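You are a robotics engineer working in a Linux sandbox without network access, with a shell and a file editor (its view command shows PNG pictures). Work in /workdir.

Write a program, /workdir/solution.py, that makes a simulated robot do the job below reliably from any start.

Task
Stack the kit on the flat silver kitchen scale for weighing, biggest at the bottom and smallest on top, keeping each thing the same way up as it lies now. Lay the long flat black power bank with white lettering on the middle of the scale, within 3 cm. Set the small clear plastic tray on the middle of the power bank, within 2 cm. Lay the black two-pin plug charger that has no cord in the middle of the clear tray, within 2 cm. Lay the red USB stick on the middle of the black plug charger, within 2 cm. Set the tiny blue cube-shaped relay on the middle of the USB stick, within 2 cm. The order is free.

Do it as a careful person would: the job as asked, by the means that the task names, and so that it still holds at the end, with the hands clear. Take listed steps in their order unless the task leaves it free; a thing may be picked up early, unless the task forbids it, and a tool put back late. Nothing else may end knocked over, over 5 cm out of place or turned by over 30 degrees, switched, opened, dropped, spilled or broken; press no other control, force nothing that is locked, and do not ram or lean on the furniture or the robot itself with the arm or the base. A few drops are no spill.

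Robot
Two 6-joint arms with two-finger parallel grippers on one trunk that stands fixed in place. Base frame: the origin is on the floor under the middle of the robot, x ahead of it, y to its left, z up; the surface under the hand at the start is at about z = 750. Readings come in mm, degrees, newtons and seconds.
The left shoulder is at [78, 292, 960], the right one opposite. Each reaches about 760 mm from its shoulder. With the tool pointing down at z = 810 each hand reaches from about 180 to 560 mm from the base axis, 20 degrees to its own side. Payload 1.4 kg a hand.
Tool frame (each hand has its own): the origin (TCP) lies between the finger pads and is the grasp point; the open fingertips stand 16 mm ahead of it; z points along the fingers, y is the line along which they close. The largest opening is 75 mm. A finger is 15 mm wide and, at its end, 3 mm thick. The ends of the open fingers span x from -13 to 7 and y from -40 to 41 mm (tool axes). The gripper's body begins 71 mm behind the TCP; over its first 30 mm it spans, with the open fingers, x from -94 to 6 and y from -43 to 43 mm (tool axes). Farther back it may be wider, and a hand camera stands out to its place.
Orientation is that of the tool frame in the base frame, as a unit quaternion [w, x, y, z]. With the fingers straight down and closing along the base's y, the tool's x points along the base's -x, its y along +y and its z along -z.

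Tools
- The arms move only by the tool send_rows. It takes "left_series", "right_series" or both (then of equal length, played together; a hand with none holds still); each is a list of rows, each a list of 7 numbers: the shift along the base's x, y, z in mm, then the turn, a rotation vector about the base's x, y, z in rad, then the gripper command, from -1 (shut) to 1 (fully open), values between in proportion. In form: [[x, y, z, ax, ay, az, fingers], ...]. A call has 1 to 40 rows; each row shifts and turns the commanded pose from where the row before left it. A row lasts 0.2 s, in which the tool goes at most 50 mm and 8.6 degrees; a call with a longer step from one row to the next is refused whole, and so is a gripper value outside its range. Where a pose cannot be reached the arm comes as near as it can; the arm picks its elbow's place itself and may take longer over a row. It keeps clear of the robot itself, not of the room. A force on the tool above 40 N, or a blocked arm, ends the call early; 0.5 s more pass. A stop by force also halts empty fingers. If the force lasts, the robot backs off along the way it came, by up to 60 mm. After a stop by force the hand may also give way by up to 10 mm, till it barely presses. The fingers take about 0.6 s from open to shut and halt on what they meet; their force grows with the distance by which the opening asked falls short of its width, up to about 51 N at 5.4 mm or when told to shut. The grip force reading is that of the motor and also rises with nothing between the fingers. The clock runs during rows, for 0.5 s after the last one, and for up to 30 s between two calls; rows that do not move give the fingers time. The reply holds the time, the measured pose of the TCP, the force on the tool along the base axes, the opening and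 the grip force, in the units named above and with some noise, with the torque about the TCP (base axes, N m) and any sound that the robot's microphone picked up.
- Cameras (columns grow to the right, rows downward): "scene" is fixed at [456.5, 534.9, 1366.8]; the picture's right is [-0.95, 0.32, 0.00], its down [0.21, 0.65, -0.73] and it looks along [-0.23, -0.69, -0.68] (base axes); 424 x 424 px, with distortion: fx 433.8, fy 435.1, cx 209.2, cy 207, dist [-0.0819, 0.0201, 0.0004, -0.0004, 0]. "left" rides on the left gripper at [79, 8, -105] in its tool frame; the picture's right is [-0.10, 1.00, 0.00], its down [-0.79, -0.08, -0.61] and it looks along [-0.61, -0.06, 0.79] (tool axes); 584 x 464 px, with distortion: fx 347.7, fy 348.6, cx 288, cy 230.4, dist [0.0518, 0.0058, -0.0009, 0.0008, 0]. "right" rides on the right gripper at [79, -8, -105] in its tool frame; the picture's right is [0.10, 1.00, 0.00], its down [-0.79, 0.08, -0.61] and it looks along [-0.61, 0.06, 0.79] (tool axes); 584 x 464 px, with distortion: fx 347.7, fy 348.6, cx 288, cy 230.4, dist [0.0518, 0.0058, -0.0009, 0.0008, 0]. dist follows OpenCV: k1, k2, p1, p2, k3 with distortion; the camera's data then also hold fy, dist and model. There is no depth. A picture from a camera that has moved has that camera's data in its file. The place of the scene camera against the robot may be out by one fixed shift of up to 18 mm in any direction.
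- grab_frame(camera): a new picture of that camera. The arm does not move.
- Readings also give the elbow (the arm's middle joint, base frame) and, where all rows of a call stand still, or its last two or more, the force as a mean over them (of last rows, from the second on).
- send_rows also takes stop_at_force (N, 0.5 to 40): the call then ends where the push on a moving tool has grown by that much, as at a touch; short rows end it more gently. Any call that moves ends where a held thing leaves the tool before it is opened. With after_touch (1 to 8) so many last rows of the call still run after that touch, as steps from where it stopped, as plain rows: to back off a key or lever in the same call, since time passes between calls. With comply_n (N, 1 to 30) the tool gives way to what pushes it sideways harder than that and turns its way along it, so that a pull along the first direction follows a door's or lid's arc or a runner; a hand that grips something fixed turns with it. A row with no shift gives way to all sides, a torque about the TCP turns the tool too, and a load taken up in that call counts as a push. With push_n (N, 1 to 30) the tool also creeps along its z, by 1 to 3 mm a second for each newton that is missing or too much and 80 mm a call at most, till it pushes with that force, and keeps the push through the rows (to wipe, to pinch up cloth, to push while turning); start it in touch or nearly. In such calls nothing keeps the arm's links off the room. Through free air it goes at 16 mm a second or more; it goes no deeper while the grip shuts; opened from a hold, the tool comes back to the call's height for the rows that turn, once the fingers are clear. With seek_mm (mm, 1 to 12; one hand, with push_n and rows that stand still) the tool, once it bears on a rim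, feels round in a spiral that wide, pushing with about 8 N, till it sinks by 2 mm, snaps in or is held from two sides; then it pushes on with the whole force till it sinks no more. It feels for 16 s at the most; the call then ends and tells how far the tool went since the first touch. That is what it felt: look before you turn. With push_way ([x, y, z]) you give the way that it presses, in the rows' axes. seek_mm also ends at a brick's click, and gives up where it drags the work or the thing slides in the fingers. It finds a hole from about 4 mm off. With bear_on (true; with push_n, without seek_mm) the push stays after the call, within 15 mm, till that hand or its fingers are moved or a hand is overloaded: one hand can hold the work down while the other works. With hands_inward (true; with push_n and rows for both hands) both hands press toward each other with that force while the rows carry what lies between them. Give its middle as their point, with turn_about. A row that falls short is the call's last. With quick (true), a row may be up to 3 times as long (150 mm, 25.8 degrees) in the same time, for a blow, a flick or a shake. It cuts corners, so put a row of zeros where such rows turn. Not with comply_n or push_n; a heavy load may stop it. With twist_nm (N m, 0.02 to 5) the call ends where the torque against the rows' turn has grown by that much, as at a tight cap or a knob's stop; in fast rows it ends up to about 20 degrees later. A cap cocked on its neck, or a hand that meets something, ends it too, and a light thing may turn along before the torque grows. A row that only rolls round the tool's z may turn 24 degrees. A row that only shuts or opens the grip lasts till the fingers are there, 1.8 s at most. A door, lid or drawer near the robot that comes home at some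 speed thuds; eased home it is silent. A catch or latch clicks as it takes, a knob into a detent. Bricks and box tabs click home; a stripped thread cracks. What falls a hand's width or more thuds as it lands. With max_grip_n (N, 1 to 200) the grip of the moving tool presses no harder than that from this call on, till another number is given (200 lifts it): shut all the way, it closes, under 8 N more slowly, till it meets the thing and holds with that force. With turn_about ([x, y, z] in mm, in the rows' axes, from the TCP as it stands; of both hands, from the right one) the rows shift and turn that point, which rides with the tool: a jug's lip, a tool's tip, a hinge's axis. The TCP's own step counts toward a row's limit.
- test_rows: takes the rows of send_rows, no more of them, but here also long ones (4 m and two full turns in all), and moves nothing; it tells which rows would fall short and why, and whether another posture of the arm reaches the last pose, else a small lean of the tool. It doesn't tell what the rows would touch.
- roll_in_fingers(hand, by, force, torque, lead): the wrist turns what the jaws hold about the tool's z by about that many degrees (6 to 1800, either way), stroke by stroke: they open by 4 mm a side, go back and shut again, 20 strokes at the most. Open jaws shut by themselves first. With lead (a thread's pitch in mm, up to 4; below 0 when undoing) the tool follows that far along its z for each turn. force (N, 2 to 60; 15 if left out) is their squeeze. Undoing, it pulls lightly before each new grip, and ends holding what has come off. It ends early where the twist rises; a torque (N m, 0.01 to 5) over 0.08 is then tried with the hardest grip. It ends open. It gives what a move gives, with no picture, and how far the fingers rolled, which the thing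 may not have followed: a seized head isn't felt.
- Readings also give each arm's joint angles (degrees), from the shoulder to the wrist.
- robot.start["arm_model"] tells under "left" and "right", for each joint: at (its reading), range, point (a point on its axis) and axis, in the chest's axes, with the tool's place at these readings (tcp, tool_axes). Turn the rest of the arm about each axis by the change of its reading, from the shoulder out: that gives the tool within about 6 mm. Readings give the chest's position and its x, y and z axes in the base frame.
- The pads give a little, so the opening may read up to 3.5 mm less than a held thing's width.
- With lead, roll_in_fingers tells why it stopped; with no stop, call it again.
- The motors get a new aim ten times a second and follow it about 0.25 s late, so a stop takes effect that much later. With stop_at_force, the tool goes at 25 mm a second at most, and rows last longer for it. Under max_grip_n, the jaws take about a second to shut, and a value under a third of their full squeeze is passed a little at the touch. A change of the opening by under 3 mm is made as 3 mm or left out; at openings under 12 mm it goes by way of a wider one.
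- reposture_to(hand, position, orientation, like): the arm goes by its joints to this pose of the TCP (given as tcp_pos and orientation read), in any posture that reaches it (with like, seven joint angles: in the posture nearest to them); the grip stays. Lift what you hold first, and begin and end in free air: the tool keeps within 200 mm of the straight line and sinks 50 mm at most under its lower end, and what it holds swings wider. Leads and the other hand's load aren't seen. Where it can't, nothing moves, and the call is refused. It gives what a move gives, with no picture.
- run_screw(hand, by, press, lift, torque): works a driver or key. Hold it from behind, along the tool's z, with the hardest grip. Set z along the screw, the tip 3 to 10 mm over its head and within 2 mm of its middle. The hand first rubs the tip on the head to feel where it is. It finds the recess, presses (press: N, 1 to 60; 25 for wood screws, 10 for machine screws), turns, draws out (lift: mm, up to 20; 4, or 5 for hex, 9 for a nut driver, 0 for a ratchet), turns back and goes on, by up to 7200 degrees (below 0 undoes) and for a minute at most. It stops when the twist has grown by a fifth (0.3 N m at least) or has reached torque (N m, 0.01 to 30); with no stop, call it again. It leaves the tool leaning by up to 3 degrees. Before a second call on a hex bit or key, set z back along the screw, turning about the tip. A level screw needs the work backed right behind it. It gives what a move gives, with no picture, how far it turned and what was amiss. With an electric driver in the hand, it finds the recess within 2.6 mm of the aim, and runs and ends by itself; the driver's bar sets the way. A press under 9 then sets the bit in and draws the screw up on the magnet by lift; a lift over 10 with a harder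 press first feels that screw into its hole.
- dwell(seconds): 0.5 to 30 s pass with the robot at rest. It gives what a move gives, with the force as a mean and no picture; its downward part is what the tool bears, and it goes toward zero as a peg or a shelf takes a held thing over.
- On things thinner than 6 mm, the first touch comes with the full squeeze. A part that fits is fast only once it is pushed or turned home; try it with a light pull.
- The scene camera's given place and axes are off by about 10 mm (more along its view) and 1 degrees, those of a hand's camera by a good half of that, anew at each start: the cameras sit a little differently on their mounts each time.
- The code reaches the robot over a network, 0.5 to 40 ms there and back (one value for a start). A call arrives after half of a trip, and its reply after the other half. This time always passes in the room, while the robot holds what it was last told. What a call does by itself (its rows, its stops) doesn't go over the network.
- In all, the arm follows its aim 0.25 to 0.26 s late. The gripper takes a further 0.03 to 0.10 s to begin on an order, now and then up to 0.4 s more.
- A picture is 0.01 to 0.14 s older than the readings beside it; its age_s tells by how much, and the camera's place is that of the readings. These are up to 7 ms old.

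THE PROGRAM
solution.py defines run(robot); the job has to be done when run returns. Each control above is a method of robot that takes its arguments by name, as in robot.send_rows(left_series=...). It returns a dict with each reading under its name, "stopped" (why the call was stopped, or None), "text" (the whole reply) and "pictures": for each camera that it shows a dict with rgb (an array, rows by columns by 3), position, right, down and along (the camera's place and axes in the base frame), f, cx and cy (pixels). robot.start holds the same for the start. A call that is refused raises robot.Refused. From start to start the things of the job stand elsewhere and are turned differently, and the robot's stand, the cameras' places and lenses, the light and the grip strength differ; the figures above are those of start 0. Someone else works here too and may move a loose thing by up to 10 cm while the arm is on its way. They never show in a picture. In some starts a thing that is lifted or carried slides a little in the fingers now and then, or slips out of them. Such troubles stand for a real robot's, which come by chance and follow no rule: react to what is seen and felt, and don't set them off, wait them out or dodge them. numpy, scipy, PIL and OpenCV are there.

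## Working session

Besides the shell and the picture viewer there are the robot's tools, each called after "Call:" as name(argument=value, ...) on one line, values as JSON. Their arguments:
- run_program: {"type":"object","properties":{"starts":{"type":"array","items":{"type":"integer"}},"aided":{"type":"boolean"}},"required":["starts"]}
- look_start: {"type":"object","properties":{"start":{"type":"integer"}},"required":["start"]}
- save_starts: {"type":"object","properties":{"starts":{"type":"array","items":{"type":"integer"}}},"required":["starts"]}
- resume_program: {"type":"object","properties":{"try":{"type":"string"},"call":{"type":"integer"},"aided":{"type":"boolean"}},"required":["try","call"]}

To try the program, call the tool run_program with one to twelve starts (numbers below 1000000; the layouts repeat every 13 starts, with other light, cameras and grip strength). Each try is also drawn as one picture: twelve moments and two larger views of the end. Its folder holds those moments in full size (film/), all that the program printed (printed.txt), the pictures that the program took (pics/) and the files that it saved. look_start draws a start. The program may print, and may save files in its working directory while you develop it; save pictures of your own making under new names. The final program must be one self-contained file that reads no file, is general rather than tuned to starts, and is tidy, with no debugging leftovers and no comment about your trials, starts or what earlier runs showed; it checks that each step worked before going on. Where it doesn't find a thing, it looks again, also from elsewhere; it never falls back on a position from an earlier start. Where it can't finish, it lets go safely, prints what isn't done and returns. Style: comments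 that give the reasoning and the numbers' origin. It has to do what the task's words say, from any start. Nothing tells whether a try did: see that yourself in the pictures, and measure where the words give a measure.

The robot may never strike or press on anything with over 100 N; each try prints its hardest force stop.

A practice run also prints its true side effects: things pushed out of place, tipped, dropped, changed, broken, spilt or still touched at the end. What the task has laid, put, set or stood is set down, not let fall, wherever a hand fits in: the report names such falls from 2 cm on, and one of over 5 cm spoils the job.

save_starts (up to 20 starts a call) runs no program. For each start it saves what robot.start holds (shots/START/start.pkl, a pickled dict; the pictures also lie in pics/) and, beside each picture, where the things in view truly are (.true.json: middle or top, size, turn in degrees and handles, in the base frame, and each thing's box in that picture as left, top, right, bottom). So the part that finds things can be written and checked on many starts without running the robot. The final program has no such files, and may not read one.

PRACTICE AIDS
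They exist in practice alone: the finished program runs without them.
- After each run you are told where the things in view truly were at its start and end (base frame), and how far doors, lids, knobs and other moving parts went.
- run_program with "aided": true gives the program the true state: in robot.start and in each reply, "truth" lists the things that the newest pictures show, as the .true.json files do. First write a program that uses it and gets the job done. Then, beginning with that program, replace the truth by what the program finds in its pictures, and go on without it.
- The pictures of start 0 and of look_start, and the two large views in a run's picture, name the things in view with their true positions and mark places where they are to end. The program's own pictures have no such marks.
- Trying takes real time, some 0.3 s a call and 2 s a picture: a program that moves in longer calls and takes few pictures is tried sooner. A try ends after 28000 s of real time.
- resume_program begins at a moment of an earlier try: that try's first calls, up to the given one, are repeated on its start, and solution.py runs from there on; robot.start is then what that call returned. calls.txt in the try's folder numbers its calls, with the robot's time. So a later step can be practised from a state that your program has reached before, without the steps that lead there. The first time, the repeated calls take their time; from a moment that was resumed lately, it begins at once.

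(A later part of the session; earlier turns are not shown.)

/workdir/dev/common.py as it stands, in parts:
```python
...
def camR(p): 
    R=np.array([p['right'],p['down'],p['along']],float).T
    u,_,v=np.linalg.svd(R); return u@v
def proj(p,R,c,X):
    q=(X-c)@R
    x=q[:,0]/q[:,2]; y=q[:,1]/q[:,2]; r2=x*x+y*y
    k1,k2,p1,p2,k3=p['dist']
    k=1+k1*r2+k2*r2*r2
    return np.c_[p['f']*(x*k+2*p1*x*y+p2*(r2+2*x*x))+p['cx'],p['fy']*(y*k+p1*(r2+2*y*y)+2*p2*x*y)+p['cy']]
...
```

Call:
run_program(starts=[0,1,8,9], aided=true)

```text
start 0: the program ran to its end; ended at 195 s after 198 calls; force stops 0; side effects: none; picture: runs/003_start0/film.png
truly, at the start (base frame, mm): power bank middle [430.0, -40.0, 758.0], turned -90.0 degrees; kitchen scale middle [430.0, -220.0, 759.0], turned -90.0 degrees; small clear tray middle [490.0, 100.0, 762.0], turned -90.0 degrees; plug charger middle [370.0, 80.0, 762.0], turned -90.0 degrees; usb stick middle [350.0, 190.0, 754.0], turned -90.0 degrees; relay middle [460.0, 210.0, 758.0], turned -90.0 degrees; kitchen scale tare button middle [344.0, -275.0, 769.0], slid to -0.0 (shut 0.0, open 2.0); wide clear box lid middle [425.0, 481.0, 928.0], turned -89.0 degrees; wide clear box middle [425.0, 481.0, 850.0], turned -89.0 degrees; keypad double zero key middle [594.0, 252.0, 770.0], slid to -0.0 (shut 0.0, open 3.0); pliers middle [600.0, 125.0, 758.0], turned -76.0 degrees; keypad dot key middle [594.0, 271.0, 770.0], slid to -0.0 (shut 0.0, open 3.0); circuit board middle [605.0, -545.0, 762.0], turned -86.0 degrees; steel dish middle [632.0, -420.0, 766.0], turned -90.0 degrees; keypad zero key middle [594.0, 300.0, 770.0], slid to -0.0 (shut 0.0, open 3.0); keypad ok key middle [613.0, 253.0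, 770.0], slid to -0.0 (shut 0.0, open 3.0)
truly, at the end (base frame, mm): power bank middle [430.0, -40.0, 758.0], turned -90.0 degrees; kitchen scale middle [430.0, -220.0, 759.0], turned -90.0 degrees; small clear tray middle [490.0, 100.0, 762.0], turned -90.0 degrees; plug charger middle [370.0, 80.0, 762.0], turned -90.0 degrees; usb stick middle [350.0, 190.0, 754.0], turned -90.0 degrees; relay middle [460.0, 210.0, 758.0], turned -90.0 degrees; kitchen scale tare button middle [344.0, -275.0, 769.0], slid to -0.0 (shut 0.0, open 2.0); wide clear box lid middle [425.0, 481.0, 928.0], turned -89.0 degrees; wide clear box middle [425.0, 481.0, 850.0], turned -89.0 degrees; keypad double zero key middle [594.0, 252.0, 770.0], slid to -0.0 (shut 0.0, open 3.0); keypad dot key middle [594.0, 271.0, 770.0], slid to -0.0 (shut 0.0, open 3.0); keypad zero key middle [594.0, 300.0, 770.0], slid to -0.0 (shut 0.0, open 3.0); pliers middle [600.0, 125.0, 758.0], turned -76.0 degrees; keypad ok key middle [613.0, 253.0, 770.0], slid to -0.0 (shut 0.0, open 3.0); forward arrow key middle [593.0, 333.0, 770.0], slid to -0.0 (shut 0.0, open 3.0); keypad three key middle [613.0, 272.0, 770.0], slid to -0.0 (shut 0.0, open 3.0)
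truly, parts that move: kitchen scale tare button slides from 0 (shut) to 2 (open) mm: -0 at the start, -0 to -0 on the way, -0 at the end; keypad double zero key slides from 0 (shut) to 3 (open) mm: -0 at the start, -0 to -0 on the way, -0 at the end; keypad dot key slides from 0 (shut) to 3 (open) mm: -0 at the start, -0 to -0 on the way, -0 at the end; keypad zero key slides from 0 (shut) to 3 (open) mm: -0 at the start, -0 to -0 on the way, -0 at the end; keypad ok key slides from 0 (shut) to 3 (open) mm: -0 at the start, -0 to -0 on the way, -0 at the end; charger switch turns from 0 (shut) to 40 (open) degrees: -0 at the start, -0 to -0 on the way, -0 at the end; test button slides from 0 (shut) to 3 (open) mm: -0 at the start, -0 to -0 on the way, -0 at the end; keypad three key slides from 0 (shut) to 3 (open) mm: -0 at the start, -0 to -0 on the way, -0 at the end
.2, 55.1, 89.9, -41.8] None dt0.9 []
right cmd [ 359.7 -226.7  911.6] err [ 1.2  1.  -2.4] rot [0.1 0.5 0.1] F [3.6, 1.2, 0.1] w 75.0 q [19.1, 10.7, 0.0, 108.6, 53.6, 89.9, -40.5] None dt0.6 []
right cmd [ 384.7 -226.7  911.6] err [-0.1  2.5  0.4] rot [ 0.2 -0.5 -0.1] F [-3.5, -0.4, -1.4] w 75.0 q [18.1, 14.5, 0.0, 103.2, 54.2, 89.9, -41.3] None dt0.7 []
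right cmd [312.4 -52.7 996.5] err [ 6.5  1.8 -2.7] rot [-0.5 -0.1  0.1] F [2.9, 1.2, 2.3] w 75.0 q [33.3, 15.1, 0.0, 86.1, 76.7, 82.2, 94.7] None dt2.8 []
right cmd [ 224.2 -142.7  897.1] err [ 3.   1.6 -0.3] rot [ 0.3  0.5 -0.2] F [2.2, 2.6, 0.4] w 75.0 q [43.3, -17.6, 0.0, 138.6, 40.5, 100.8, 48.2] None dt2.0 []
right cmd [ 354.8 -100.3  881.4] err [ 2.3  3.5 -0.8] rot [ 0.3 -0.7 -0.2] F [-3.4, -2.7, -1.5] w 75.0 q [34.4, 15.5, 0.0, 109.6, 36.5, 92.7, 10.0] None dt1.3 []
right cmd [ 230. -450. 1000.] err [ 0.1  2.5 -3.7] rot [-0.4  0.2 -0.2] F [-1.9, 2.1, -1.6] w 75.0 q [-38.3, -9.9, 0.0, 109.0, 73.0, 84.3, -37.8] None dt2.7 []
left cmd [330. 210. 990.] err [0.8 2.8 0.4] rot [ 0.1 -0.1 -0.2] F [-4.8, 1.8, -2.1] w 75.0 q [15.6, 11.9, 0.0, 89.0, 79.0, 90.1, 15.4] None dt1.3 []
left cmd [330. 210. 990.] err [0.8 2.7 0.5] rot [ 0.1 -0.1 -0.2] F [-4.3, 1.3, -2.5] w 75.0 q [15.6, 11.9, 0.0, 89.0, 79.0, 90.1, 15.4] None dt1.4 []
left cmd [330. 210. 990.] err [0.9 2.  0.7] rot [ 0.2  0.  -0.3] F [-3.2, 0.6, -1.3] w 49.0 q [15.7, 12.1, 0.0, 88.8, 79.2, 90.2, 15.5] None dt1.4 []
left cmd [330. 210. 990.] err [1.1 1.9 0.8] rot [ 0.2  0.  -0.3] F [0.2, 1.0, 0.1] w 26.0 q [15.7, 12.1, 0.0, 88.8, 79.2, 90.2, 15.4] None dt1.2 []
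left cmd [330. 210. 990.] err [1.1 1.9 0.8] rot [ 0.2  0.  -0.3] F [0.9, 1.0, -0.2] w 0.0 q [15.7, 12.1, 0.0, 88.8, 79.1, 90.2, 15.4] None dt1.2 []
right cmd [ 330. -290.  990.] err [0.2 3.  0.3] rot [ 0.3 -0.2  0.3] F [-2.3, -0.6, -1.0] w 75.0 q [2.2, 9.1, 0.0, 92.3, 78.4, 89.6, 1.8] None dt1.6 []
right cmd [ 330. -290.  990.] err [0.3 3.  0.3] rot [ 0.3 -0.2  0.3] F [-2.2, -0.2, -1.6] w 75.0 q [2.2, 9.1, 0.0, 92.3, 78.4, 89.6, 1.8] None dt1.7 []
right cmd [ 330. -290.  990.] err [0.5 3.  0.3] rot [ 0.3 -0.2  0.1] F [-2.3, -0.3, -1.6] w 49.0 q [2.2, 9.1, 0.0, 92.3, 78.3, 89.7, 2.1] None dt1.6 []
right cmd [ 330. -290.  990.] err [0.5 2.7 0.4] rot [ 0.2 -0.2  0.1] F [-0.9, -0.3, -0.8] w 26.0 q [2.2, 9.1, 0.0, 92.3, 78.3, 89.8, 2.1] None dt1.6 []
right cmd [ 330. -290.  990.] err [0.6 2.9 0.4] rot [ 0.1 -0.3  0.2] F [-1.7, -0.8, -1.0] w 0.0 q [2.3, 9.1, 0.0, 92.3, 78.3, 89.9, 2.1] None dt1.8 []

start 1: the program ran to its end; ended at 189 s after 204 calls; force stops 0; side effects: none; picture: runs/003_start1/film.png
truly, at the start (base frame, mm): power bank middle [380.0, 60.0, 758.0], turned -90.0 degrees; kitchen scale middle [380.0, -120.0, 759.0], turned -90.0 degrees; small clear tray middle [440.0, 200.0, 762.0], turned -90.0 degrees; plug charger middle [320.0, 180.0, 762.0], turned -90.0 degrees; usb stick middle [300.0, 290.0, 754.0], turned -90.0 degrees; relay middle [410.0, 310.0, 758.0], turned -90.0 degrees; kitchen scale tare button middle [294.0, -175.0, 769.0], slid to -0.0 (shut 0.0, open 2.0); wide clear box lid middle [375.0, 581.0, 928.0], turned -89.0 degrees; keypad double zero key middle [544.0, 352.0, 770.0], slid to -0.0 (shut 0.0, open 3.0); keypad dot key middle [544.0, 371.0, 770.0], slid to -0.0 (shut 0.0, open 3.0); keypad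 zero key middle [544.0, 400.0, 770.0], slid to -0.0 (shut 0.0, open 3.0); keypad ok key middle [563.0, 353.0, 770.0], slid to -0.0 (shut 0.0, open 3.0); wide clear box middle [375.0, 581.0, 850.0], turned -89.0 degrees; keypad three key middle [563.0, 372.0, 770.0], slid to -0.0 (shut 0.0, open 3.0); keypad two key middle [563.0, 391.0, 770.0], slid to -0.0 (shut 0.0, open 3.0); pliers middle [550.0, 225.0, 758.0], turned -76.0 degrees
truly, at the end (base frame, mm): power bank middle [380.0, 60.0, 758.0], turned -90.0 degrees; kitchen scale middle [380.0, -120.0, 759.0], turned -90.0 degrees; small clear tray middle [440.0, 200.0, 762.0], turned -90.0 degrees; plug charger middle [320.0, 180.0, 762.0], turned -90.0 degrees; usb stick middle [300.0, 290.0, 754.0], turned -90.0 degrees; relay middle [410.0, 310.0, 758.0], turned -90.0 degrees; kitchen scale tare button middle [294.0, -175.0, 769.0], slid to -0.0 (shut 0.0, open 2.0); wide clear box lid middle [375.0, 581.0, 928.0], turned -89.0 degrees; keypad double zero key middle [544.0, 352.0, 770.0], slid to -0.0 (shut 0.0, open 3.0); keypad dot key middle [544.0, 371.0, 770.0], slid to -0.0 (shut 0.0, open 3.0); keypad zero key middle [544.0, 400.0, 770.0], slid to -0.0 (shut 0.0, open 3.0); wide clear box middle [375.0, 581.0, 850.0], turned -89.0 degrees; pliers middle [550.0, 225.0, 758.0], turned -76.0 degrees; keypad three key middle [563.0, 372.0, 770.0], slid to -0.0 (shut 0.0, open 3.0); forward arrow key middle [543.0, 433.0, 770.0], slid to -0.0 (shut 0.0, open 3.0); keypad two key middle [563.0, 391.0, 770.0], slid to -0.0 (shut 0.0, open 3.0)
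truly, parts that move: kitchen scale tare button slides from 0 (shut) to 2 (open) mm: -0 at the start, -0 to -0 on the way, -0 at the end; keypad double zero key slides from 0 (shut) to 3 (open) mm: -0 at the start, -0 to -0 on the way, -0 at the end; keypad dot key slides from 0 (shut) to 3 (open) mm: -0 at the start, -0 to -0 on the way, -0 at the end; keypad zero key slides from 0 (shut) to 3 (open) mm: -0 at the start, -0 to -0 on the way, -0 at the end; keypad ok key slides from 0 (shut) to 3 (open) mm: -0 at the start, -0 to -0 on the way, -0 at the end; keypad three key slides from 0 (shut) to 3 (open) mm: -0 at the start, -0 to -0 on the way, -0 at the end; keypad two key slides from 0 (shut) to 3 (open) mm: -0 at the start, -0 to -0 on the way, -0 at the end; charger switch turns from 0 (shut) to 40 (open) degrees: -0 at the start, -0 to -0 on the way, -0 at the end
ght cmd [ 233.5 -151.7  926.5] err [ 2.5 -0.7 -0.2] rot [0.2 0.3 0.3] F [1.9, 2.1, -0.2] w 75.1 q [41.8, -13.5, 0.0, 128.0, 50.0, 88.2, -16.5] None dt0.8 []
right cmd [ 258.5 -151.7  926.5] err [-3.3 -1.7 -0.6] rot [-0.4  0.3 -0. ] F [-3.2, -0.9, -0.7] w 75.1 q [38.9, -9.9, 0.0, 125.3, 49.6, 87.9, -19.2] None dt0.6 []
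right cmd [294.7  92.4 884.1] err [ 1.6 -1.8  3. ] rot [ 0.6 -0.   0.4] F [-5.2, -9.3, -2.3] w 75.1 q [57.7, 40.7, 0.0, 69.7, 57.0, 93.4, 25.4] None dt2.0 []
right cmd [330.1 105.2 958.9] err [-0.3 -0.9 -6.4] rot [-1.   0.1  0.6] F [2.0, 1.4, -0.8] w 75.1 q [46.1, 47.8, 0.0, 47.5, 85.9, 73.5, 113.7] None dt2.7 []
right cmd [225.7 146.5 900.6] err [ 0.8 -1.5 -6.2] rot [-0.5  0.9 -0.4] F [2.6, 4.5, -0.3] w 75.1 q [70.6, 40.9, 0.0, 67.8, 59.9, 106.8, 66.0] None dt2.4 []
right cmd [ 230. -450. 1000.] err [ 1.5  1.8 -2.2] rot [-0.1  0.1 -0.1] F [-0.7, 2.7, -2.3] w 75.1 q [-38.4, -9.5, 0.0, 108.2, 73.4, 84.0, -37.9] None dt3.8 []
left cmd [330. 310. 990.] err [-0.9  5.1 -1.5] rot [-0.2 -0.2 -0.2] F [-6.1, 1.3, -2.6] w 75.1 q [-2.8, 8.8, 0.0, 93.1, 77.9, 89.8, -3.0] None dt1.2 []
left cmd [330. 310. 990.] err [-0.7  5.1 -1.5] rot [-0.2 -0.2 -0.2] F [-3.4, 0.5, -0.9] w 75.1 q [-2.8, 8.8, 0.0, 93.1, 77.8, 89.8, -3.0] None dt1.2 []
left cmd [330. 310. 990.] err [-0.7  5.3 -1.4] rot [-0.1 -0.2 -0.2] F [-3.6, 1.4, -1.1] w 49.0 q [-2.8, 8.8, 0.0, 93.1, 77.9, 89.9, -3.0] None dt1.1 []
left cmd [330. 310. 990.] err [-0.6  5.2 -1.4] rot [-0.1 -0.3  0.1] F [-3.3, 0.0, -1.9] w 26.1 q [-2.9, 8.8, 0.0, 93.1, 77.8, 89.8, -2.8] None dt1.3 []
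left cmd [330. 310. 990.] err [-0.6  5.5 -1.3] rot [ 0.  -0.3  0. ] F [-2.5, 0.3, -1.3] w 0.0 q [-2.8, 8.8, 0.0, 93.0, 77.9, 90.0, -2.8] None dt1.1 []
right cmd [ 330. -190.  990.] err [ 1.5 -0.8 -0.4] rot [ 0.2 -0.7 -0.1] F [-2.9, -2.9, -2.4] w 75.1 q [19.1, 12.8, 0.0, 88.0, 78.4, 90.0, 19.2] None dt2.3 []
right cmd [ 330. -190.  990.] err [ 1.6 -0.7 -0.4] rot [ 0.2 -0.7 -0.1] F [-4.4, -1.7, -2.3] w 75.1 q [19.1, 12.8, 0.0, 88.0, 78.4, 90.0, 19.2] None dt1.1 []
right cmd [ 330. -190.  990.] err [ 1.7 -0.7 -0.4] rot [ 0.1 -0.3 -0.1] F [-3.9, -1.1, -1.4] w 49.0 q [19.1, 13.3, 0.0, 87.4, 78.9, 90.0, 19.1] None dt1.1 []
right cmd [ 330. -190.  990.] err [ 1.7 -0.7 -0.4] rot [ 0.1 -0.3  0. ] F [-2.0, -2.0, -0.2] w 26.1 q [19.1, 13.3, 0.0, 87.4, 78.9, 90.0, 19.1] None dt1.4 []
right cmd [ 330. -190.  990.] err [ 1.7 -0.6 -0.4] rot [ 0.1 -0.3  0. ] F [-2.1, -1.5, -1.1] w 0.0 q [19.1, 13.3, 0.0, 87.4, 78.9, 90.0, 19.1] None dt1.6 []

start 8: the program ran to its end; ended at 198 s after 204 calls; force stops 0; side effects: none; picture: runs/003_start8/film.png
truly, at the start (base frame, mm): power bank middle [380.0, -40.0, 758.0], turned -90.0 degrees; kitchen scale middle [380.0, -220.0, 759.0], turned -90.0 degrees; small clear tray middle [440.0, 100.0, 762.0], turned -90.0 degrees; plug charger middle [320.0, 80.0, 762.0], turned -90.0 degrees; usb stick middle [300.0, 190.0, 754.0], turned -90.0 degrees; relay middle [410.0, 210.0, 758.0], turned -90.0 degrees; wide clear box lid middle [375.0, 481.0, 928.0], turned -89.0 degrees; keypad double zero key middle [544.0, 252.0, 770.0], slid to -0.0 (shut 0.0, open 3.0); keypad dot key middle [544.0, 271.0, 770.0], slid to -0.0 (shut 0.0, open 3.0); keypad zero key middle [544.0, 300.0, 770.0], slid to -0.0 (shut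 0.0, open 3.0); wide clear box middle [375.0, 481.0, 850.0], turned -89.0 degrees; keypad ok key middle [563.0, 253.0, 770.0], slid to -0.0 (shut 0.0, open 3.0); keypad three key middle [563.0, 272.0, 770.0], slid to -0.0 (shut 0.0, open 3.0); forward arrow key middle [543.0, 333.0, 770.0], slid to -0.0 (shut 0.0, open 3.0); pliers middle [550.0, 125.0, 758.0], turned -76.0 degrees; keypad two key middle [563.0, 291.0, 770.0], slid to -0.0 (shut 0.0, open 3.0)
truly, at the end (base frame, mm): power bank middle [380.0, -40.0, 758.0], turned -90.0 degrees; kitchen scale middle [380.0, -220.0, 759.0], turned -90.0 degrees; small clear tray middle [440.0, 100.0, 762.0], turned -90.0 degrees; plug charger middle [320.0, 80.0, 762.0], turned -90.0 degrees; usb stick middle [300.0, 190.0, 754.0], turned -90.0 degrees; relay middle [410.0, 210.0, 758.0], turned -90.0 degrees; kitchen scale tare button middle [294.0, -275.0, 769.0], slid to -0.0 (shut 0.0, open 2.0); wide clear box lid middle [375.0, 481.0, 928.0], turned -89.0 degrees; second charger bay spring contact middle [535.0, -308.0, 772.0], slid to -0.0 (shut 0.0, open 2.0); first charger bay spring contact middle [540.0, -256.0, 772.0], slid to -0.0 (shut 0.0, open 2.0); keypad double zero key middle [544.0, 252.0, 770.0], slid to -0.0 (shut 0.0, open 3.0); keypad dot key middle [544.0, 271.0, 770.0], slid to -0.0 (shut 0.0, open 3.0); keypad zero key middle [544.0, 300.0, 770.0], slid to -0.0 (shut 0.0, open 3.0); wide clear box middle [375.0, 481.0, 850.0], turned -89.0 degrees; pliers middle [550.0, 125.0, 758.0], turned -76.0 degrees; forward arrow key middle [543.0, 333.0, 770.0], slid to -0.0 (shut 0.0, open 3.0)
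truly, parts that move: keypad double zero key slides from 0 (shut) to 3 (open) mm: -0 at the start, -0 to -0 on the way, -0 at the end; keypad dot key slides from 0 (shut) to 3 (open) mm: -0 at the start, -0 to -0 on the way, -0 at the end; keypad zero key slides from 0 (shut) to 3 (open) mm: -0 at the start, -0 to -0 on the way, -0 at the end; keypad ok key slides from 0 (shut) to 3 (open) mm: -0 at the start, -0 to -0 on the way, -0 at the end; keypad three key slides from 0 (shut) to 3 (open) mm: -0 at the start, -0 to -0 on the way, -0 at the end; forward arrow key slides from 0 (shut) to 3 (open) mm: -0 at the start, -0 to -0 on the way, -0 at the end; keypad two key slides from 0 (shut) to 3 (open) mm: -0 at the start, -0 to -0 on the way, -0 at the end; kitchen scale tare button slides from 0 (shut) to 2 (open) mm: -0 at the start, -0 to -0 on the way, -0 at the end
t0.7 []
right cmd [ 223.6 -150.6  923.9] err [ 0.8  3.8 -1.2] rot [ 0.  -0.   0.2] F [2.8, 2.4, 1.1] w 74.9 q [44.3, 4.6, 0.0, 113.7, 66.6, 98.2, 25.0] None dt0.8 []
right cmd [ 248.6 -150.6  923.9] err [-4.1  2.1  0. ] rot [ 0.3 -0.   0.1] F [-3.0, -2.2, -1.0] w 74.9 q [41.2, 7.1, 0.0, 110.6, 66.6, 98.3, 22.0] None dt0.7 []
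right cmd [ 320.8 -101.5  958.7] err [-2.9 -0.9 -1.6] rot [-0.6  0.3 -0.3] F [-0.8, -0.8, -0.6] w 74.9 q [43.6, 8.2, 0.0, 100.8, 60.4, 91.0, -46.7] None dt2.2 []
right cmd [292.3  41.  913.4] err [ 2.3 -0.2  1.7] rot [ 0.3 -0.5  0.4] F [-3.4, -5.3, -0.9] w 74.9 q [51.6, 40.8, 0.0, 63.8, 74.2, 88.6, 33.4] None dt2.5 []
right cmd [ 315.3 -113.1  913.3] err [ 0.9  1.1 -3.6] rot [-0.2 -0.1  0.8] F [3.2, 1.4, -0.3] w 74.9 q [21.7, 24.8, 0.0, 96.0, 70.0, 74.9, 59.2] None dt1.5 []
right cmd [ 230. -450. 1000.] err [-1.5  1.9 -3. ] rot [0.1 0.2 0.2] F [-1.0, 1.3, -2.0] w 74.9 q [-38.9, -9.9, 0.0, 108.7, 73.6, 83.8, -38.6] None dt2.2 []
left cmd [330. 210. 990.] err [-2.6  0.5 -1.4] rot [-0.1 -0.5  0.1] F [-5.5, 1.7, -0.7] w 74.9 q [16.0, 11.0, 0.0, 90.5, 78.1, 90.0, 16.1] None dt1.2 []
left cmd [330. 210. 990.] err [-2.6  0.6 -1.4] rot [-0.1 -0.5  0.1] F [-4.5, 1.8, -2.0] w 74.9 q [16.0, 11.0, 0.0, 90.5, 78.1, 90.1, 16.1] None dt1.6 []
left cmd [330. 210. 990.] err [-2.6  0.7 -1.8] rot [-0.1 -0.1  0.2] F [-3.8, 1.4, -1.2] w 48.9 q [15.9, 11.2, 0.0, 90.4, 78.2, 90.0, 16.1] None dt1.4 []
left cmd [330. 210. 990.] err [-2.   0.4 -1.8] rot [-0.1 -0.3  0.1] F [-0.7, 0.4, -0.3] w 26.0 q [16.0, 11.2, 0.0, 90.4, 78.1, 90.0, 16.1] None dt1.3 []
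left cmd [330. 210. 990.] err [-2.5  0.2 -2.2] rot [ 0.  -0.1  0.1] F [-3.1, 1.3, -0.6] w 0.0 q [16.1, 11.3, 0.0, 90.3, 78.3, 90.0, 16.2] None dt1.4 []
right cmd [ 330. -290.  990.] err [-1.7  2.   0.1] rot [ 0.5 -0.5  0.3] F [-3.4, -0.9, -0.6] w 74.9 q [2.0, 8.3, 0.0, 93.2, 77.9, 89.6, 1.7] None dt1.5 []
right cmd [ 330. -290.  990.] err [-1.6  2.   0.1] rot [ 0.5 -0.5  0.3] F [-3.8, -0.8, -1.4] w 74.9 q [2.0, 8.3, 0.0, 93.2, 77.9, 89.6, 1.7] None dt1.6 []
right cmd [ 330. -290.  990.] err [-1.3  1.7 -0.5] rot [ 0.3 -0.1  0.3] F [-3.4, -0.6, -2.3] w 48.9 q [2.0, 8.8, 0.0, 92.9, 78.1, 89.7, 1.7] None dt1.3 []
right cmd [ 330. -290.  990.] err [-1.1  1.3 -0.4] rot [ 0.3 -0.2  0.2] F [-2.3, -0.1, -0.4] w 26.0 q [1.9, 8.8, 0.0, 92.9, 78.1, 89.6, 1.7] None dt1.5 []
right cmd [ 330. -290.  990.] err [-1.1  1.4 -0.4] rot [ 0.3 -0.2  0.2] F [-1.5, 0.4, -0.9] w 0.0 q [1.9, 8.8, 0.0, 92.9, 78.1, 89.6, 1.7] None dt2.0 []

start 9: the program ran to its end; ended at 186 s after 195 calls; force stops 0; side effects: none; picture: runs/003_start9/film.png
truly, at the start (base frame, mm): power bank middle [430.0, -40.0, 758.0], turned -90.0 degrees; kitchen scale middle [430.0, -220.0, 759.0], turned -90.0 degrees; small clear tray middle [490.0, 100.0, 762.0], turned -90.0 degrees; plug charger middle [370.0, 80.0, 762.0], turned -90.0 degrees; usb stick middle [350.0, 190.0, 754.0], turned -90.0 degrees; relay middle [460.0, 210.0, 758.0], turned -90.0 degrees; kitchen scale tare button middle [344.0, -275.0, 769.0], slid to -0.0 (shut 0.0, open 2.0); wide clear box lid middle [425.0, 481.0, 928.0], turned -89.0 degrees; wide clear box middle [425.0, 481.0, 850.0], turned -89.0 degrees; keypad double zero key middle [594.0, 252.0, 770.0], slid to -0.0 (shut 0.0, open 3.0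); keypad dot key middle [594.0, 271.0, 770.0], slid to -0.0 (shut 0.0, open 3.0); keypad zero key middle [594.0, 300.0, 770.0], slid to -0.0 (shut 0.0, open 3.0); forward arrow key middle [593.0, 333.0, 770.0], slid to -0.0 (shut 0.0, open 3.0); keypad ok key middle [613.0, 253.0, 770.0], slid to -0.0 (shut 0.0, open 3.0); down arrow key middle [593.0, 352.0, 770.0], slid to -0.0 (shut 0.0, open 3.0); keypad three key middle [613.0, 272.0, 770.0], slid to -0.0 (shut 0.0, open 3.0)
truly, at the end (base frame, mm): power bank middle [430.0, -40.0, 758.0], turned -90.0 degrees; kitchen scale middle [430.0, -220.0, 759.0], turned -90.0 degrees; small clear tray middle [490.0, 100.0, 762.0], turned -90.0 degrees; plug charger middle [370.0, 80.0, 762.0], turned -90.0 degrees; usb stick middle [350.0, 190.0, 754.0], turned -90.0 degrees; relay middle [460.0, 210.0, 758.0], turned -90.0 degrees; kitchen scale tare button middle [344.0, -275.0, 769.0], slid to -0.0 (shut 0.0, open 2.0); wide clear box lid middle [425.0, 481.0, 928.0], turned -89.0 degrees; wide clear box middle [425.0, 481.0, 850.0], turned -89.0 degrees; keypad double zero key middle [594.0, 252.0, 770.0], slid to -0.0 (shut 0.0, open 3.0); keypad dot key middle [594.0, 271.0, 770.0], slid to -0.0 (shut 0.0, open 3.0); keypad zero key middle [594.0, 300.0, 770.0], slid to -0.0 (shut 0.0, open 3.0); pliers middle [600.0, 125.0, 758.0], turned -76.0 degrees; keypad ok key middle [613.0, 253.0, 770.0], slid to -0.0 (shut 0.0, open 3.0); keypad three key middle [613.0, 272.0, 770.0], slid to -0.0 (shut 0.0, open 3.0); forward arrow key middle [593.0, 333.0, 770.0], slid to -0.0 (shut 0.0, open 3.0)
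truly, parts that move: kitchen scale tare button slides from 0 (shut) to 2 (open) mm: -0 at the start, -0 to -0 on the way, -0 at the end; keypad double zero key slides from 0 (shut) to 3 (open) mm: -0 at the start, -0 to -0 on the way, -0 at the end; keypad dot key slides from 0 (shut) to 3 (open) mm: -0 at the start, -0 to -0 on the way, -0 at the end; keypad zero key slides from 0 (shut) to 3 (open) mm: -0 at the start, -0 to -0 on the way, -0 at the end; forward arrow key slides from 0 (shut) to 3 (open) mm: -0 at the start, -0 to -0 on the way, -0 at the end; keypad ok key slides from 0 (shut) to 3 (open) mm: -0 at the start, -0 to -0 on the way, -0 at the end; down arrow key slides from 0 (shut) to 3 (open) mm: -0 at the start, -0 to -0 on the way, -0 at the end; keypad three key slides from 0 (shut) to 3 (open) mm: -0 at the start, -0 to -0 on the way, -0 at the end
0, 46.3, 84.7, 84.8, 0.3] None dt0.9 []
right cmd [337.3  -6.2 918.8] err [ 1.5 -1.7 -4.2] rot [-0.5  0.6  0.2] F [8.3, 7.5, 0.8] w 75.1 q [43.9, 45.3, 0.0, 57.2, 80.5, 84.7, 2.3] None dt0.8 []
right cmd [362.3  -6.2 918.8] err [-0.8  1.3  2.3] rot [ 0.4 -0.4  0. ] F [-5.7, -3.8, -2.3] w 75.1 q [42.3, 50.0, 0.0, 47.0, 84.7, 84.8, 0.8] None dt0.8 []
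right cmd [345.7 -53.7 882.7] err [-1.2 -0.3 -2.2] rot [-0.4  1.4  0.7] F [3.1, 2.6, -0.5] w 75.1 q [34.6, 32.4, 0.0, 86.0, 65.9, 90.3, 71.7] None dt2.6 []
right cmd [341.5  66.8 890.7] err [6.2 3.7 5.3] rot [ 1.7 -0.7  0.2] F [-6.7, -7.6, -1.5] w 75.1 q [49.4, 50.9, 0.0, 49.7, 85.6, 96.0, 114.5] None dt1.3 []
right cmd [410.1 -43.8 906.2] err [ 3.1 -1.6  3.4] rot [-0.4 -0.2 -0.1] F [1.2, 1.4, 0.3] w 75.1 q [27.2, 42.4, 0.0, 64.4, 74.6, 81.9, 71.9] None dt1.4 []
right cmd [ 230. -450. 1000.] err [ 0.3 -0.2  0.4] rot [-0.5  0.5 -0. ] F [-0.7, 0.9, -2.3] w 75.1 q [-38.6, -9.3, 0.0, 107.5, 74.1, 84.5, -38.2] None dt2.7 []
left cmd [330. 210. 990.] err [-4.4  3.2  1.3] rot [0.2 0.1 0. ] F [-3.5, 1.6, -2.5] w 75.1 q [15.8, 11.0, 0.0, 90.0, 79.2, 90.1, 15.8] None dt1.4 []
left cmd [330. 210. 990.] err [-4.3  3.1  1.3] rot [0.2 0.1 0. ] F [-4.6, 1.9, -1.1] w 75.1 q [15.8, 11.0, 0.0, 90.0, 79.2, 90.1, 15.8] None dt1.4 []
left cmd [330. 210. 990.] err [-3.3  2.6  1.6] rot [0.1 0.  0. ] F [-3.2, 1.2, -1.9] w 48.9 q [15.8, 11.2, 0.0, 89.7, 79.2, 90.1, 15.8] None dt1.5 []
left cmd [330. 210. 990.] err [-3.2  2.3  1.5] rot [0.1 0.  0.5] F [-1.4, 0.8, -0.9] w 25.9 q [15.8, 11.2, 0.0, 89.7, 79.2, 90.1, 16.2] None dt1.1 []
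left cmd [330. 210. 990.] err [-3.2  2.1  1.5] rot [0.1 0.  0.5] F [-0.5, 1.5, -1.2] w 0.0 q [15.8, 11.2, 0.0, 89.7, 79.2, 90.1, 16.2] None dt1.3 []
right cmd [ 330. -290.  990.] err [-1.2 -1.   0.3] rot [ 0.  -0.3  0.3] F [-3.5, -0.3, -2.8] w 75.1 q [1.7, 8.6, 0.0, 93.0, 78.1, 90.0, 1.4] None dt1.6 []
right cmd [ 330. -290.  990.] err [-1.1 -1.   0.3] rot [ 0.  -0.3  0.3] F [-3.7, -0.2, -1.5] w 75.1 q [1.7, 8.6, 0.0, 93.0, 78.1, 90.0, 1.4] None dt1.5 []
right cmd [ 330. -290.  990.] err [-0.9 -1.2  0.3] rot [ 0.  -0.3  0.3] F [-3.2, -0.1, -0.6] w 48.9 q [1.7, 8.6, 0.0, 93.0, 78.1, 90.0, 1.4] None dt1.3 []
right cmd [ 330. -290.  990.] err [-1.  -1.4  0.7] rot [ 0.  -0.3  0.2] F [-3.8, -0.7, -1.8] w 25.9 q [1.6, 8.6, 0.0, 92.9, 78.2, 90.0, 1.4] None dt1.5 []
right cmd [ 330. -290.  990.] err [-0.9 -1.1  0.7] rot [ 0.  -0.3  0.3] F [-1.6, -0.5, 0.2] w 0.0 q [1.7, 8.6, 0.0, 92.8, 78.2, 90.0, 1.4] None dt1.1 []
```

```bash
ls /workdir/runs
```

```text
002_start0
003_start0
003_start1
003_start8
003_start9
```

```bash
cd /workdir/dev; cat > shapes_dev.py <<'E'
from common import *
def rbox(x0,x1,y0,y1,z0,z1,rc,re,n=5,m=3):
    P=[]
    for zc,sg in((z0+re,-1),(z1-re,1)):
        for e in np.linspace(0,np.pi/2,m+1):
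            r=rc-re+re*np.cos(e); z=zc+sg*re*np.sin(e)
            for k,(cx,cy) in enumerate([(x1-rc,y1-rc),(x0+rc,y1-rc),(x0+rc,y0+rc),(x1-rc,y0+rc)]):
                a=np.linspace(0,np.pi/2,n+1)+k*np.pi/2
                P.append(np.c_[cx+r*np.cos(a),cy+r*np.sin(a),np.full(n+1,z)])
    return np.vstack(P)
P0=dict(pb_rc=6,pb_re=4,sc_rc=18,sc_re=2,sc_z0=8,sc_in=8,tr_rc=3,tr_in=0.0,ch_x=12,ch_rc=5,ch_re=4,ch_py=9.5,us_x=16,us_rc=3,us_re=3,us_pw=6,us_pz=2.2,re_w=7.75,re_h=15.5,re_l=9.5,off=0,grow=0,us_h=9,us_w=9,pb_w=34,pb_h=16,ch_w=18,ch_h=24,tr_h=24,tr_w=25,tr_l=42.5)
def shapes(p):
    return {'power bank':rbox(-p['pb_w'],p['pb_w'],-70,70,0,p['pb_h'],p['pb_rc'],p['pb_re']),
    'kitchen scale':np.vstack([rbox(-85,85,-110,110,p['sc_z0'],18,p['sc_rc'],p['sc_re']),rbox(-85+p['sc_in'],85-p['sc_in'],-110+p['sc_in'],110-p['sc_in'],0,10,p['sc_rc'],1)]),
    'small clear tray':np.vstack([rbox(-p['tr_l'],p['tr_l'],-p['tr_w'],p['tr_w'],p['tr_h']-1,p['tr_h'],p['tr_rc'],0.3),rbox(-p['tr_l']+p['tr_in'],p['tr_l']-p['tr_in'],-p['tr_w']+p['tr_in'],p['tr_w']-p['tr_in'],0,2,p['tr_rc'],0.5)]),
    'plug charger':np.vstack([rbox(-31,p['ch_x'],-p['ch_w'],p['ch_w'],0,p['ch_h'],p['ch_rc'],p['ch_re']),rbox(0,31,-p['ch_py']-2,p['ch_py']+2,10,14,2,2)]),
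    'usb stick':np.vstack([rbox(-29,p['us_x'],-p['us_w'],p['us_w'],0,p['us_h'],p['us_rc'],p['us_re']),rbox(0,29,-p['us_pw'],p['us_pw'],4.5-p['us_pz'],4.5+p['us_pz'],.2,.2)]),
    'relay':rbox(-p['re_l'],p['re_l'],-p['re_w'],p['re_w'],0,p['re_h'],.3,.3,1,1)}
def place(V,t): return Rot.from_euler('z',t['yaw'],degrees=True).apply(V)+[t['centre'][0],t['centre'][1],t['foot_top_z'][0]]
def frames(path):
    L=pickle.load(open(path,'rb')); last=L[0][2]; out=[]
    for i,(n,k,o) in enumerate(L):
        if 'left_tcp_pos' in o: last=o
        if n=='grab_frame':
            c=k['camera']; out.append(dict(cam=c,p=o['pictures'][c],truth=o.get('truth'),read=last,i=i))
    return out
def boxres(f,S,v,p):
    R=Rot.from_rotvec(np.radians(v[:3])).as_matrix()@camR(f['p']); c=np.array(f['p']['position'])+v[3:]
    H,W=f['p']['rgb'].shape[:2]; out=[]
    for t in f['truth']:
        if t['name'] in S and 'box' in t:
            bx=np.array(t['box'])
            if (bx[:2]<3).any() or bx[2]>W-4 or bx[3]>H-4: continue
            u=proj(f['p'],R,c,place(S[t['name']],t)); b=np.r_[u.min(0)-p['grow'],u.max(0)+p['grow']]+p['off']
            out+=list(b-bx)
    return np.array(out)
def fitcam(f,S,p,v0=None):
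    r=least_squares(lambda v:np.r_[boxres(f,S,v,p),v*0.003],np.zeros(6) if v0 is None else v0,loss='soft_l1')
    return r
E
cat > t3.py <<'E'
from shapes_dev import *
F=[]
for s in (0,1,8,9): F+=[f for f in frames(f'../runs/003_start{s}/log.pkl') if f['cam']!='scene']
p=dict(P0); S=shapes(p)
F=[f for f in F if len(boxres(f,S,np.zeros(6),p))>=12][::2]
print(len(F)); keys=list(p)
for it in range(4):
    S=shapes(p); A=[];B=[]
    dS=[]
    for k in keys:
        q=dict(p); q[k]+=0.05; dS.append((shapes(q),q))
    for f in F:
        r=fitcam(f,S,p,f.get('v')); f['v']=r.x
        e=boxres(f,S,r.x,p); J=np.array([(boxres(f,S,r.x+np.eye(6)[j]*1e-3,p)-e)/1e-3 for j in range(6)]).T
        K=np.array([(boxres(f,s2,r.x,q)-e)/0.05 for s2,q in dS]).T
        w=1/np.sqrt(1+(e/0.7)**2); J*=w[:,None];K*=w[:,None];e=e*w
        N=np.eye(len(e))-J@np.linalg.pinv(J); A.append(N@K);B.append(N@e)
    A=np.vstack(A);B=np.concatenate(B)
    d=-np.linalg.solve(A.T@A+0.1*np.eye(len(keys)),A.T@B)
    print('rms',np.sqrt(np.mean(B**2)),np.median(abs(B)))
    for k,x in zip(keys,d): p[k]+=x
    print({k:round(float(v),2) for k,v in p.items()})
pickle.dump(p,open('shape_p.pkl','wb'))
E
time python3 t3.py
```

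```text
0Traceback (most recent call last):
  File "/workdir/dev/t3.py", line 18, in <module>
    A=np.vstack(A);B=np.concatenate(B)
    return _nx.concatenate(arrs, 0, dtype=dtype, casting=casting)
           ~~~~~~~~~~~~~~~^^^^^^^^^^^^^^^^^^^^^^^^^^^^^^^^^^^^^^^
ValueError: need at least one array to concatenate

real	0m1.515s
user	0m1.069s
sys	0m0.422s
```

```bash
cd /workdir/dev; python3 - <<'E'
from shapes_dev import *
F=frames('../runs/003_start0/log.pkl')
print(len(F)); print(F[3]['truth'][:3])
E
ls ../runs/003_start0/pics | sed -n 1,16p
```

```text
80
[{'name': 'power bank', 'centre': [430.0, -40.0, 758.0], 'size': [68.0, 140.0, 16.0], 'yaw': -90.0, 'tilt': 0, 'foot_top_z': [750.0, 766.0]}, {'name': 'kitchen scale', 'centre': [430.0, -220.0, 759.0], 'size': [170.0, 220.0, 18.0], 'yaw': -90.0, 'tilt': 0, 'foot_top_z': [750.0, 768.0]}, {'name': 'small clear tray', 'centre': [490.0, 100.0, 762.0], 'size': [85.0, 50.0, 24.0], 'yaw': -90.0, 'tilt': 0, 'foot_top_z': [750.0, 774.0]}]
000_left.json
000_left.png
000_right.json
000_right.png
000_scene.json
000_scene.png
003_scene.json
003_scene.png
005_left.json
005_left.png
007_left.json
007_left.png
010_left.json
010_left.png
012_left.json
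012_left.png
```

```bash
cd /workdir/dev; cat >> shapes_dev.py <<'E'
def startframes(ss):
    F=[]
    for s in ss:
        d=pickle.load(open(f'/workdir/shots/{s}/start.pkl','rb'))
        for c in('scene','left','right'):
            F.append(dict(cam=c,p=d['pictures'][c],truth=json.load(open(f'/workdir/shots/{s}/pics/000_{c}.true.json'))['things'],read=d,s=s))
    return F
E
sed -i 's/^for s in (0,1,8,9).*/F=startframes(range(20))/; s/>=12\]\[::2\]/>=12]/' t3.py; cat >> t3.py <<'E'
for f in F: print(f['cam'],f['s'],f['v'],len(boxres(f,S,f['v'],p))//4)
E
time python3 t3.py | sort -s -k1,1
```

```text
43
left 0 [ 2.58  0.49 -1.69  6.52 -1.9  -6.21] 5
left 1 [  0.33  -1.85   1.46   2.54   1.78 -12.89] 3
left 2 [-1.01  3.7   0.73  7.73  0.29 13.15] 3
left 3 [-1.13 -1.54 -0.36 -4.28  0.26 -0.31] 5
left 4 [ 0.33  1.12  4.4   0.61 -4.16  6.73] 3
left 5 [-1.43 -4.54  0.74 -9.53 10.   -8.8 ] 4
left 6 [-0.21  1.01 -1.55  9.41  0.51 -3.96] 5
left 7 [ 0.13 -2.67 -2.65 -4.1   3.09 -9.08] 5
left 8 [ 1.79  4.05 -1.    6.03 10.15  1.17] 4
left 9 [-2.55 -2.66  3.37 -7.15  0.09 -8.9 ] 4
left 10 [-1.85  1.85 -0.68 -1.13 14.05  2.92] 4
left 11 [  0.97   0.4   -1.85  13.22  -4.85 -11.07] 4
left 12 [ -3.63  -2.52  -0.04   2.23 -15.11  -9.53] 4
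left 13 [ 2.34  1.   -2.22  2.98 -3.49 -3.84] 5
left 14 [ 0.26  0.78  0.77  2.56 -4.35 -4.  ] 4
left 15 [-1.29 -1.42  1.11 -8.25 -1.76  1.68] 3
left 16 [-0.04 -1.77  0.39 -2.69 -9.79 -1.22] 5
left 17 [  0.49  -0.39   4.64   2.82  -6.65 -11.14] 3
left 18 [ -3.83  -6.34   1.84 -11.95   6.78 -29.87] 4
left 19 [-0.37  0.63 -1.69 -8.23  8.63 -0.06] 5
right 3 [ 1.66  1.49 -0.99  0.67 -4.65  4.36] 5
right 8 [-0.33 -2.17  1.42 -1.81  0.3  -0.65] 4
right 12 [-0.32  0.99 -4.94  1.68  7.08 -2.54] 4
rms 0.33960995474047134 0.24767509035816024
rms 0.31299255155826367 0.22384010427160342
rms 0.31003112269957755 0.22014511417425925
rms 0.30963848983895714 0.22136989630335535
scene 0 [ 0.83  0.76  0.11 20.48 -0.47 14.37] 6
scene 1 [  2.14  -0.05  -0.39  -8.68 -11.03 -14.92] 6
scene 2 [ 0.56 -0.1   0.04  0.09 -1.04 -0.89] 6
scene 3 [ 0.4   0.33  0.51 12.9  13.5  -7.78] 6
scene 4 [ 0.39 -1.23  0.74 25.18 12.05  7.89] 6
scene 5 [ 1.11  0.97 -0.12 21.48  8.58  4.05] 6
scene 6 [ -0.27  -0.04   0.03   1.59 -14.21   7.92] 6
scene 7 [  0.02   0.7    0.4   12.89 -14.33 -18.76] 6
scene 8 [-0.62  0.2  -0.67  8.83  4.58 -2.09] 6
scene 9 [ 0.28 -0.72 -0.46 -6.   -5.8  -0.22] 6
scene 10 [ 1.34  0.37  0.02 -6.95 -4.17 -9.9 ] 6
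scene 11 [ 0.49  1.5  -0.28 14.76  1.91 -7.05] 6
scene 12 [  0.5    1.23  -0.78   3.66 -18.42 -10.  ] 6
scene 13 [ 0.32  1.07 -1.01 19.75 17.18 10.92] 6
scene 14 [ -1.14  -1.01   0.07 -23.86  -3.5   17.7 ] 6
scene 15 [-1.06  0.95 -0.35 15.62 -9.87 28.15] 6
scene 16 [  0.09   0.09   0.24  -9.8   -6.91 -16.93] 6
scene 17 [  0.75  -0.55  -0.32  -6.29 -13.     6.75] 6
scene 18 [ 0.8  -0.3   0.15 -1.5  19.66 -1.75] 6
scene 19 [  1.21   0.05  -0.79  12.65 -16.18   5.32] 6
{'pb_rc': 6.94, 'pb_re': 3.43, 'sc_rc': 18.82, 'sc_re': 2.45, 'sc_z0': 9.2, 'sc_in': 8.0, 'tr_rc': 3.64, 'tr_in': 0.24, 'ch_x': 11.94, 'ch_rc': 5.67, 'ch_re': 3.73, 'ch_py': 9.84, 'us_x': 15.52, 'us_rc': 3.03, 'us_re': 3.39, 'us_pw': 5.55, 'us_pz': 2.71, 're_w': 7.97, 're_h': 14.97, 're_l': 9.61, 'off': -0.08, 'grow': -0.07, 'us_h': 9.26, 'us_w': 9.3, 'pb_w': 33.91, 'pb_h': 15.08, 'ch_w': 18.41, 'ch_h': 23.71, 'tr_h': 23.13, 'tr_w': 25.12, 'tr_l': 42.68}
{'pb_rc': 7.4, 'pb_re': 3.15, 'sc_rc': 19.21, 'sc_re': 2.52, 'sc_z0': 9.34, 'sc_in': 9.09, 'tr_rc': 3.91, 'tr_in': 0.32, 'ch_x': 11.84, 'ch_rc': 6.0, 'ch_re': 3.72, 'ch_py': 9.86, 'us_x': 15.08, 'us_rc': 3.06, 'us_re': 3.61, 'us_pw': 5.29, 'us_pz': 2.94, 're_w': 8.03, 're_h': 14.75, 're_l': 9.62, 'off': -0.04, 'grow': -0.07, 'us_h': 9.25, 'us_w': 9.43, 'pb_w': 33.89, 'pb_h': 14.67, 'ch_w': 18.58, 'ch_h': 23.52, 'tr_h': 22.76, 'tr_w': 25.17, 'tr_l': 42.73}
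{'pb_rc': 7.62, 'pb_re': 3.05, 'sc_rc': 19.29, 'sc_re': 2.55, 'sc_z0': 9.62, 'sc_in': 9.09, 'tr_rc': 4.02, 'tr_in': 0.33, 'ch_x': 11.78, 'ch_rc': 6.14, 'ch_re': 3.75, 'ch_py': 9.81, 'us_x': 14.7, 'us_rc': 3.07, 'us_re': 3.71, 'us_pw': 5.15, 'us_pz': 3.05, 're_w': 8.05, 're_h': 14.63, 're_l': 9.61, 'off': -0.02, 'grow': -0.06, 'us_h': 9.2, 'us_w': 9.49, 'pb_w': 33.9, 'pb_h': 14.51, 'ch_w': 18.66, 'ch_h': 23.4, 'tr_h': 22.62, 'tr_w': 25.18, 'tr_l': 42.74}
{'pb_rc': 7.75, 'pb_re': 2.97, 'sc_rc': 19.4, 'sc_re': 2.5, 'sc_z0': 9.61, 'sc_in': 9.63, 'tr_rc': 4.06, 'tr_in': 0.32, 'ch_x': 11.71, 'ch_rc': 6.2, 'ch_re': 3.77, 'ch_py': 9.78, 'us_x': 14.38, 'us_rc': 3.08, 'us_re': 3.78, 'us_pw': 5.08, 'us_pz': 3.09, 're_w': 8.06, 're_h': 14.56, 're_l': 9.61, 'off': -0.0, 'grow': -0.05, 'us_h': 9.18, 'us_w': 9.52, 'pb_w': 33.91, 'pb_h': 14.41, 'ch_w': 18.7, 'ch_h': 23.34, 'tr_h': 22.54, 'tr_w': 25.18, 'tr_l': 42.73}
real	0m12.919s
user	0m12.502s
sys	0m0.138s
```

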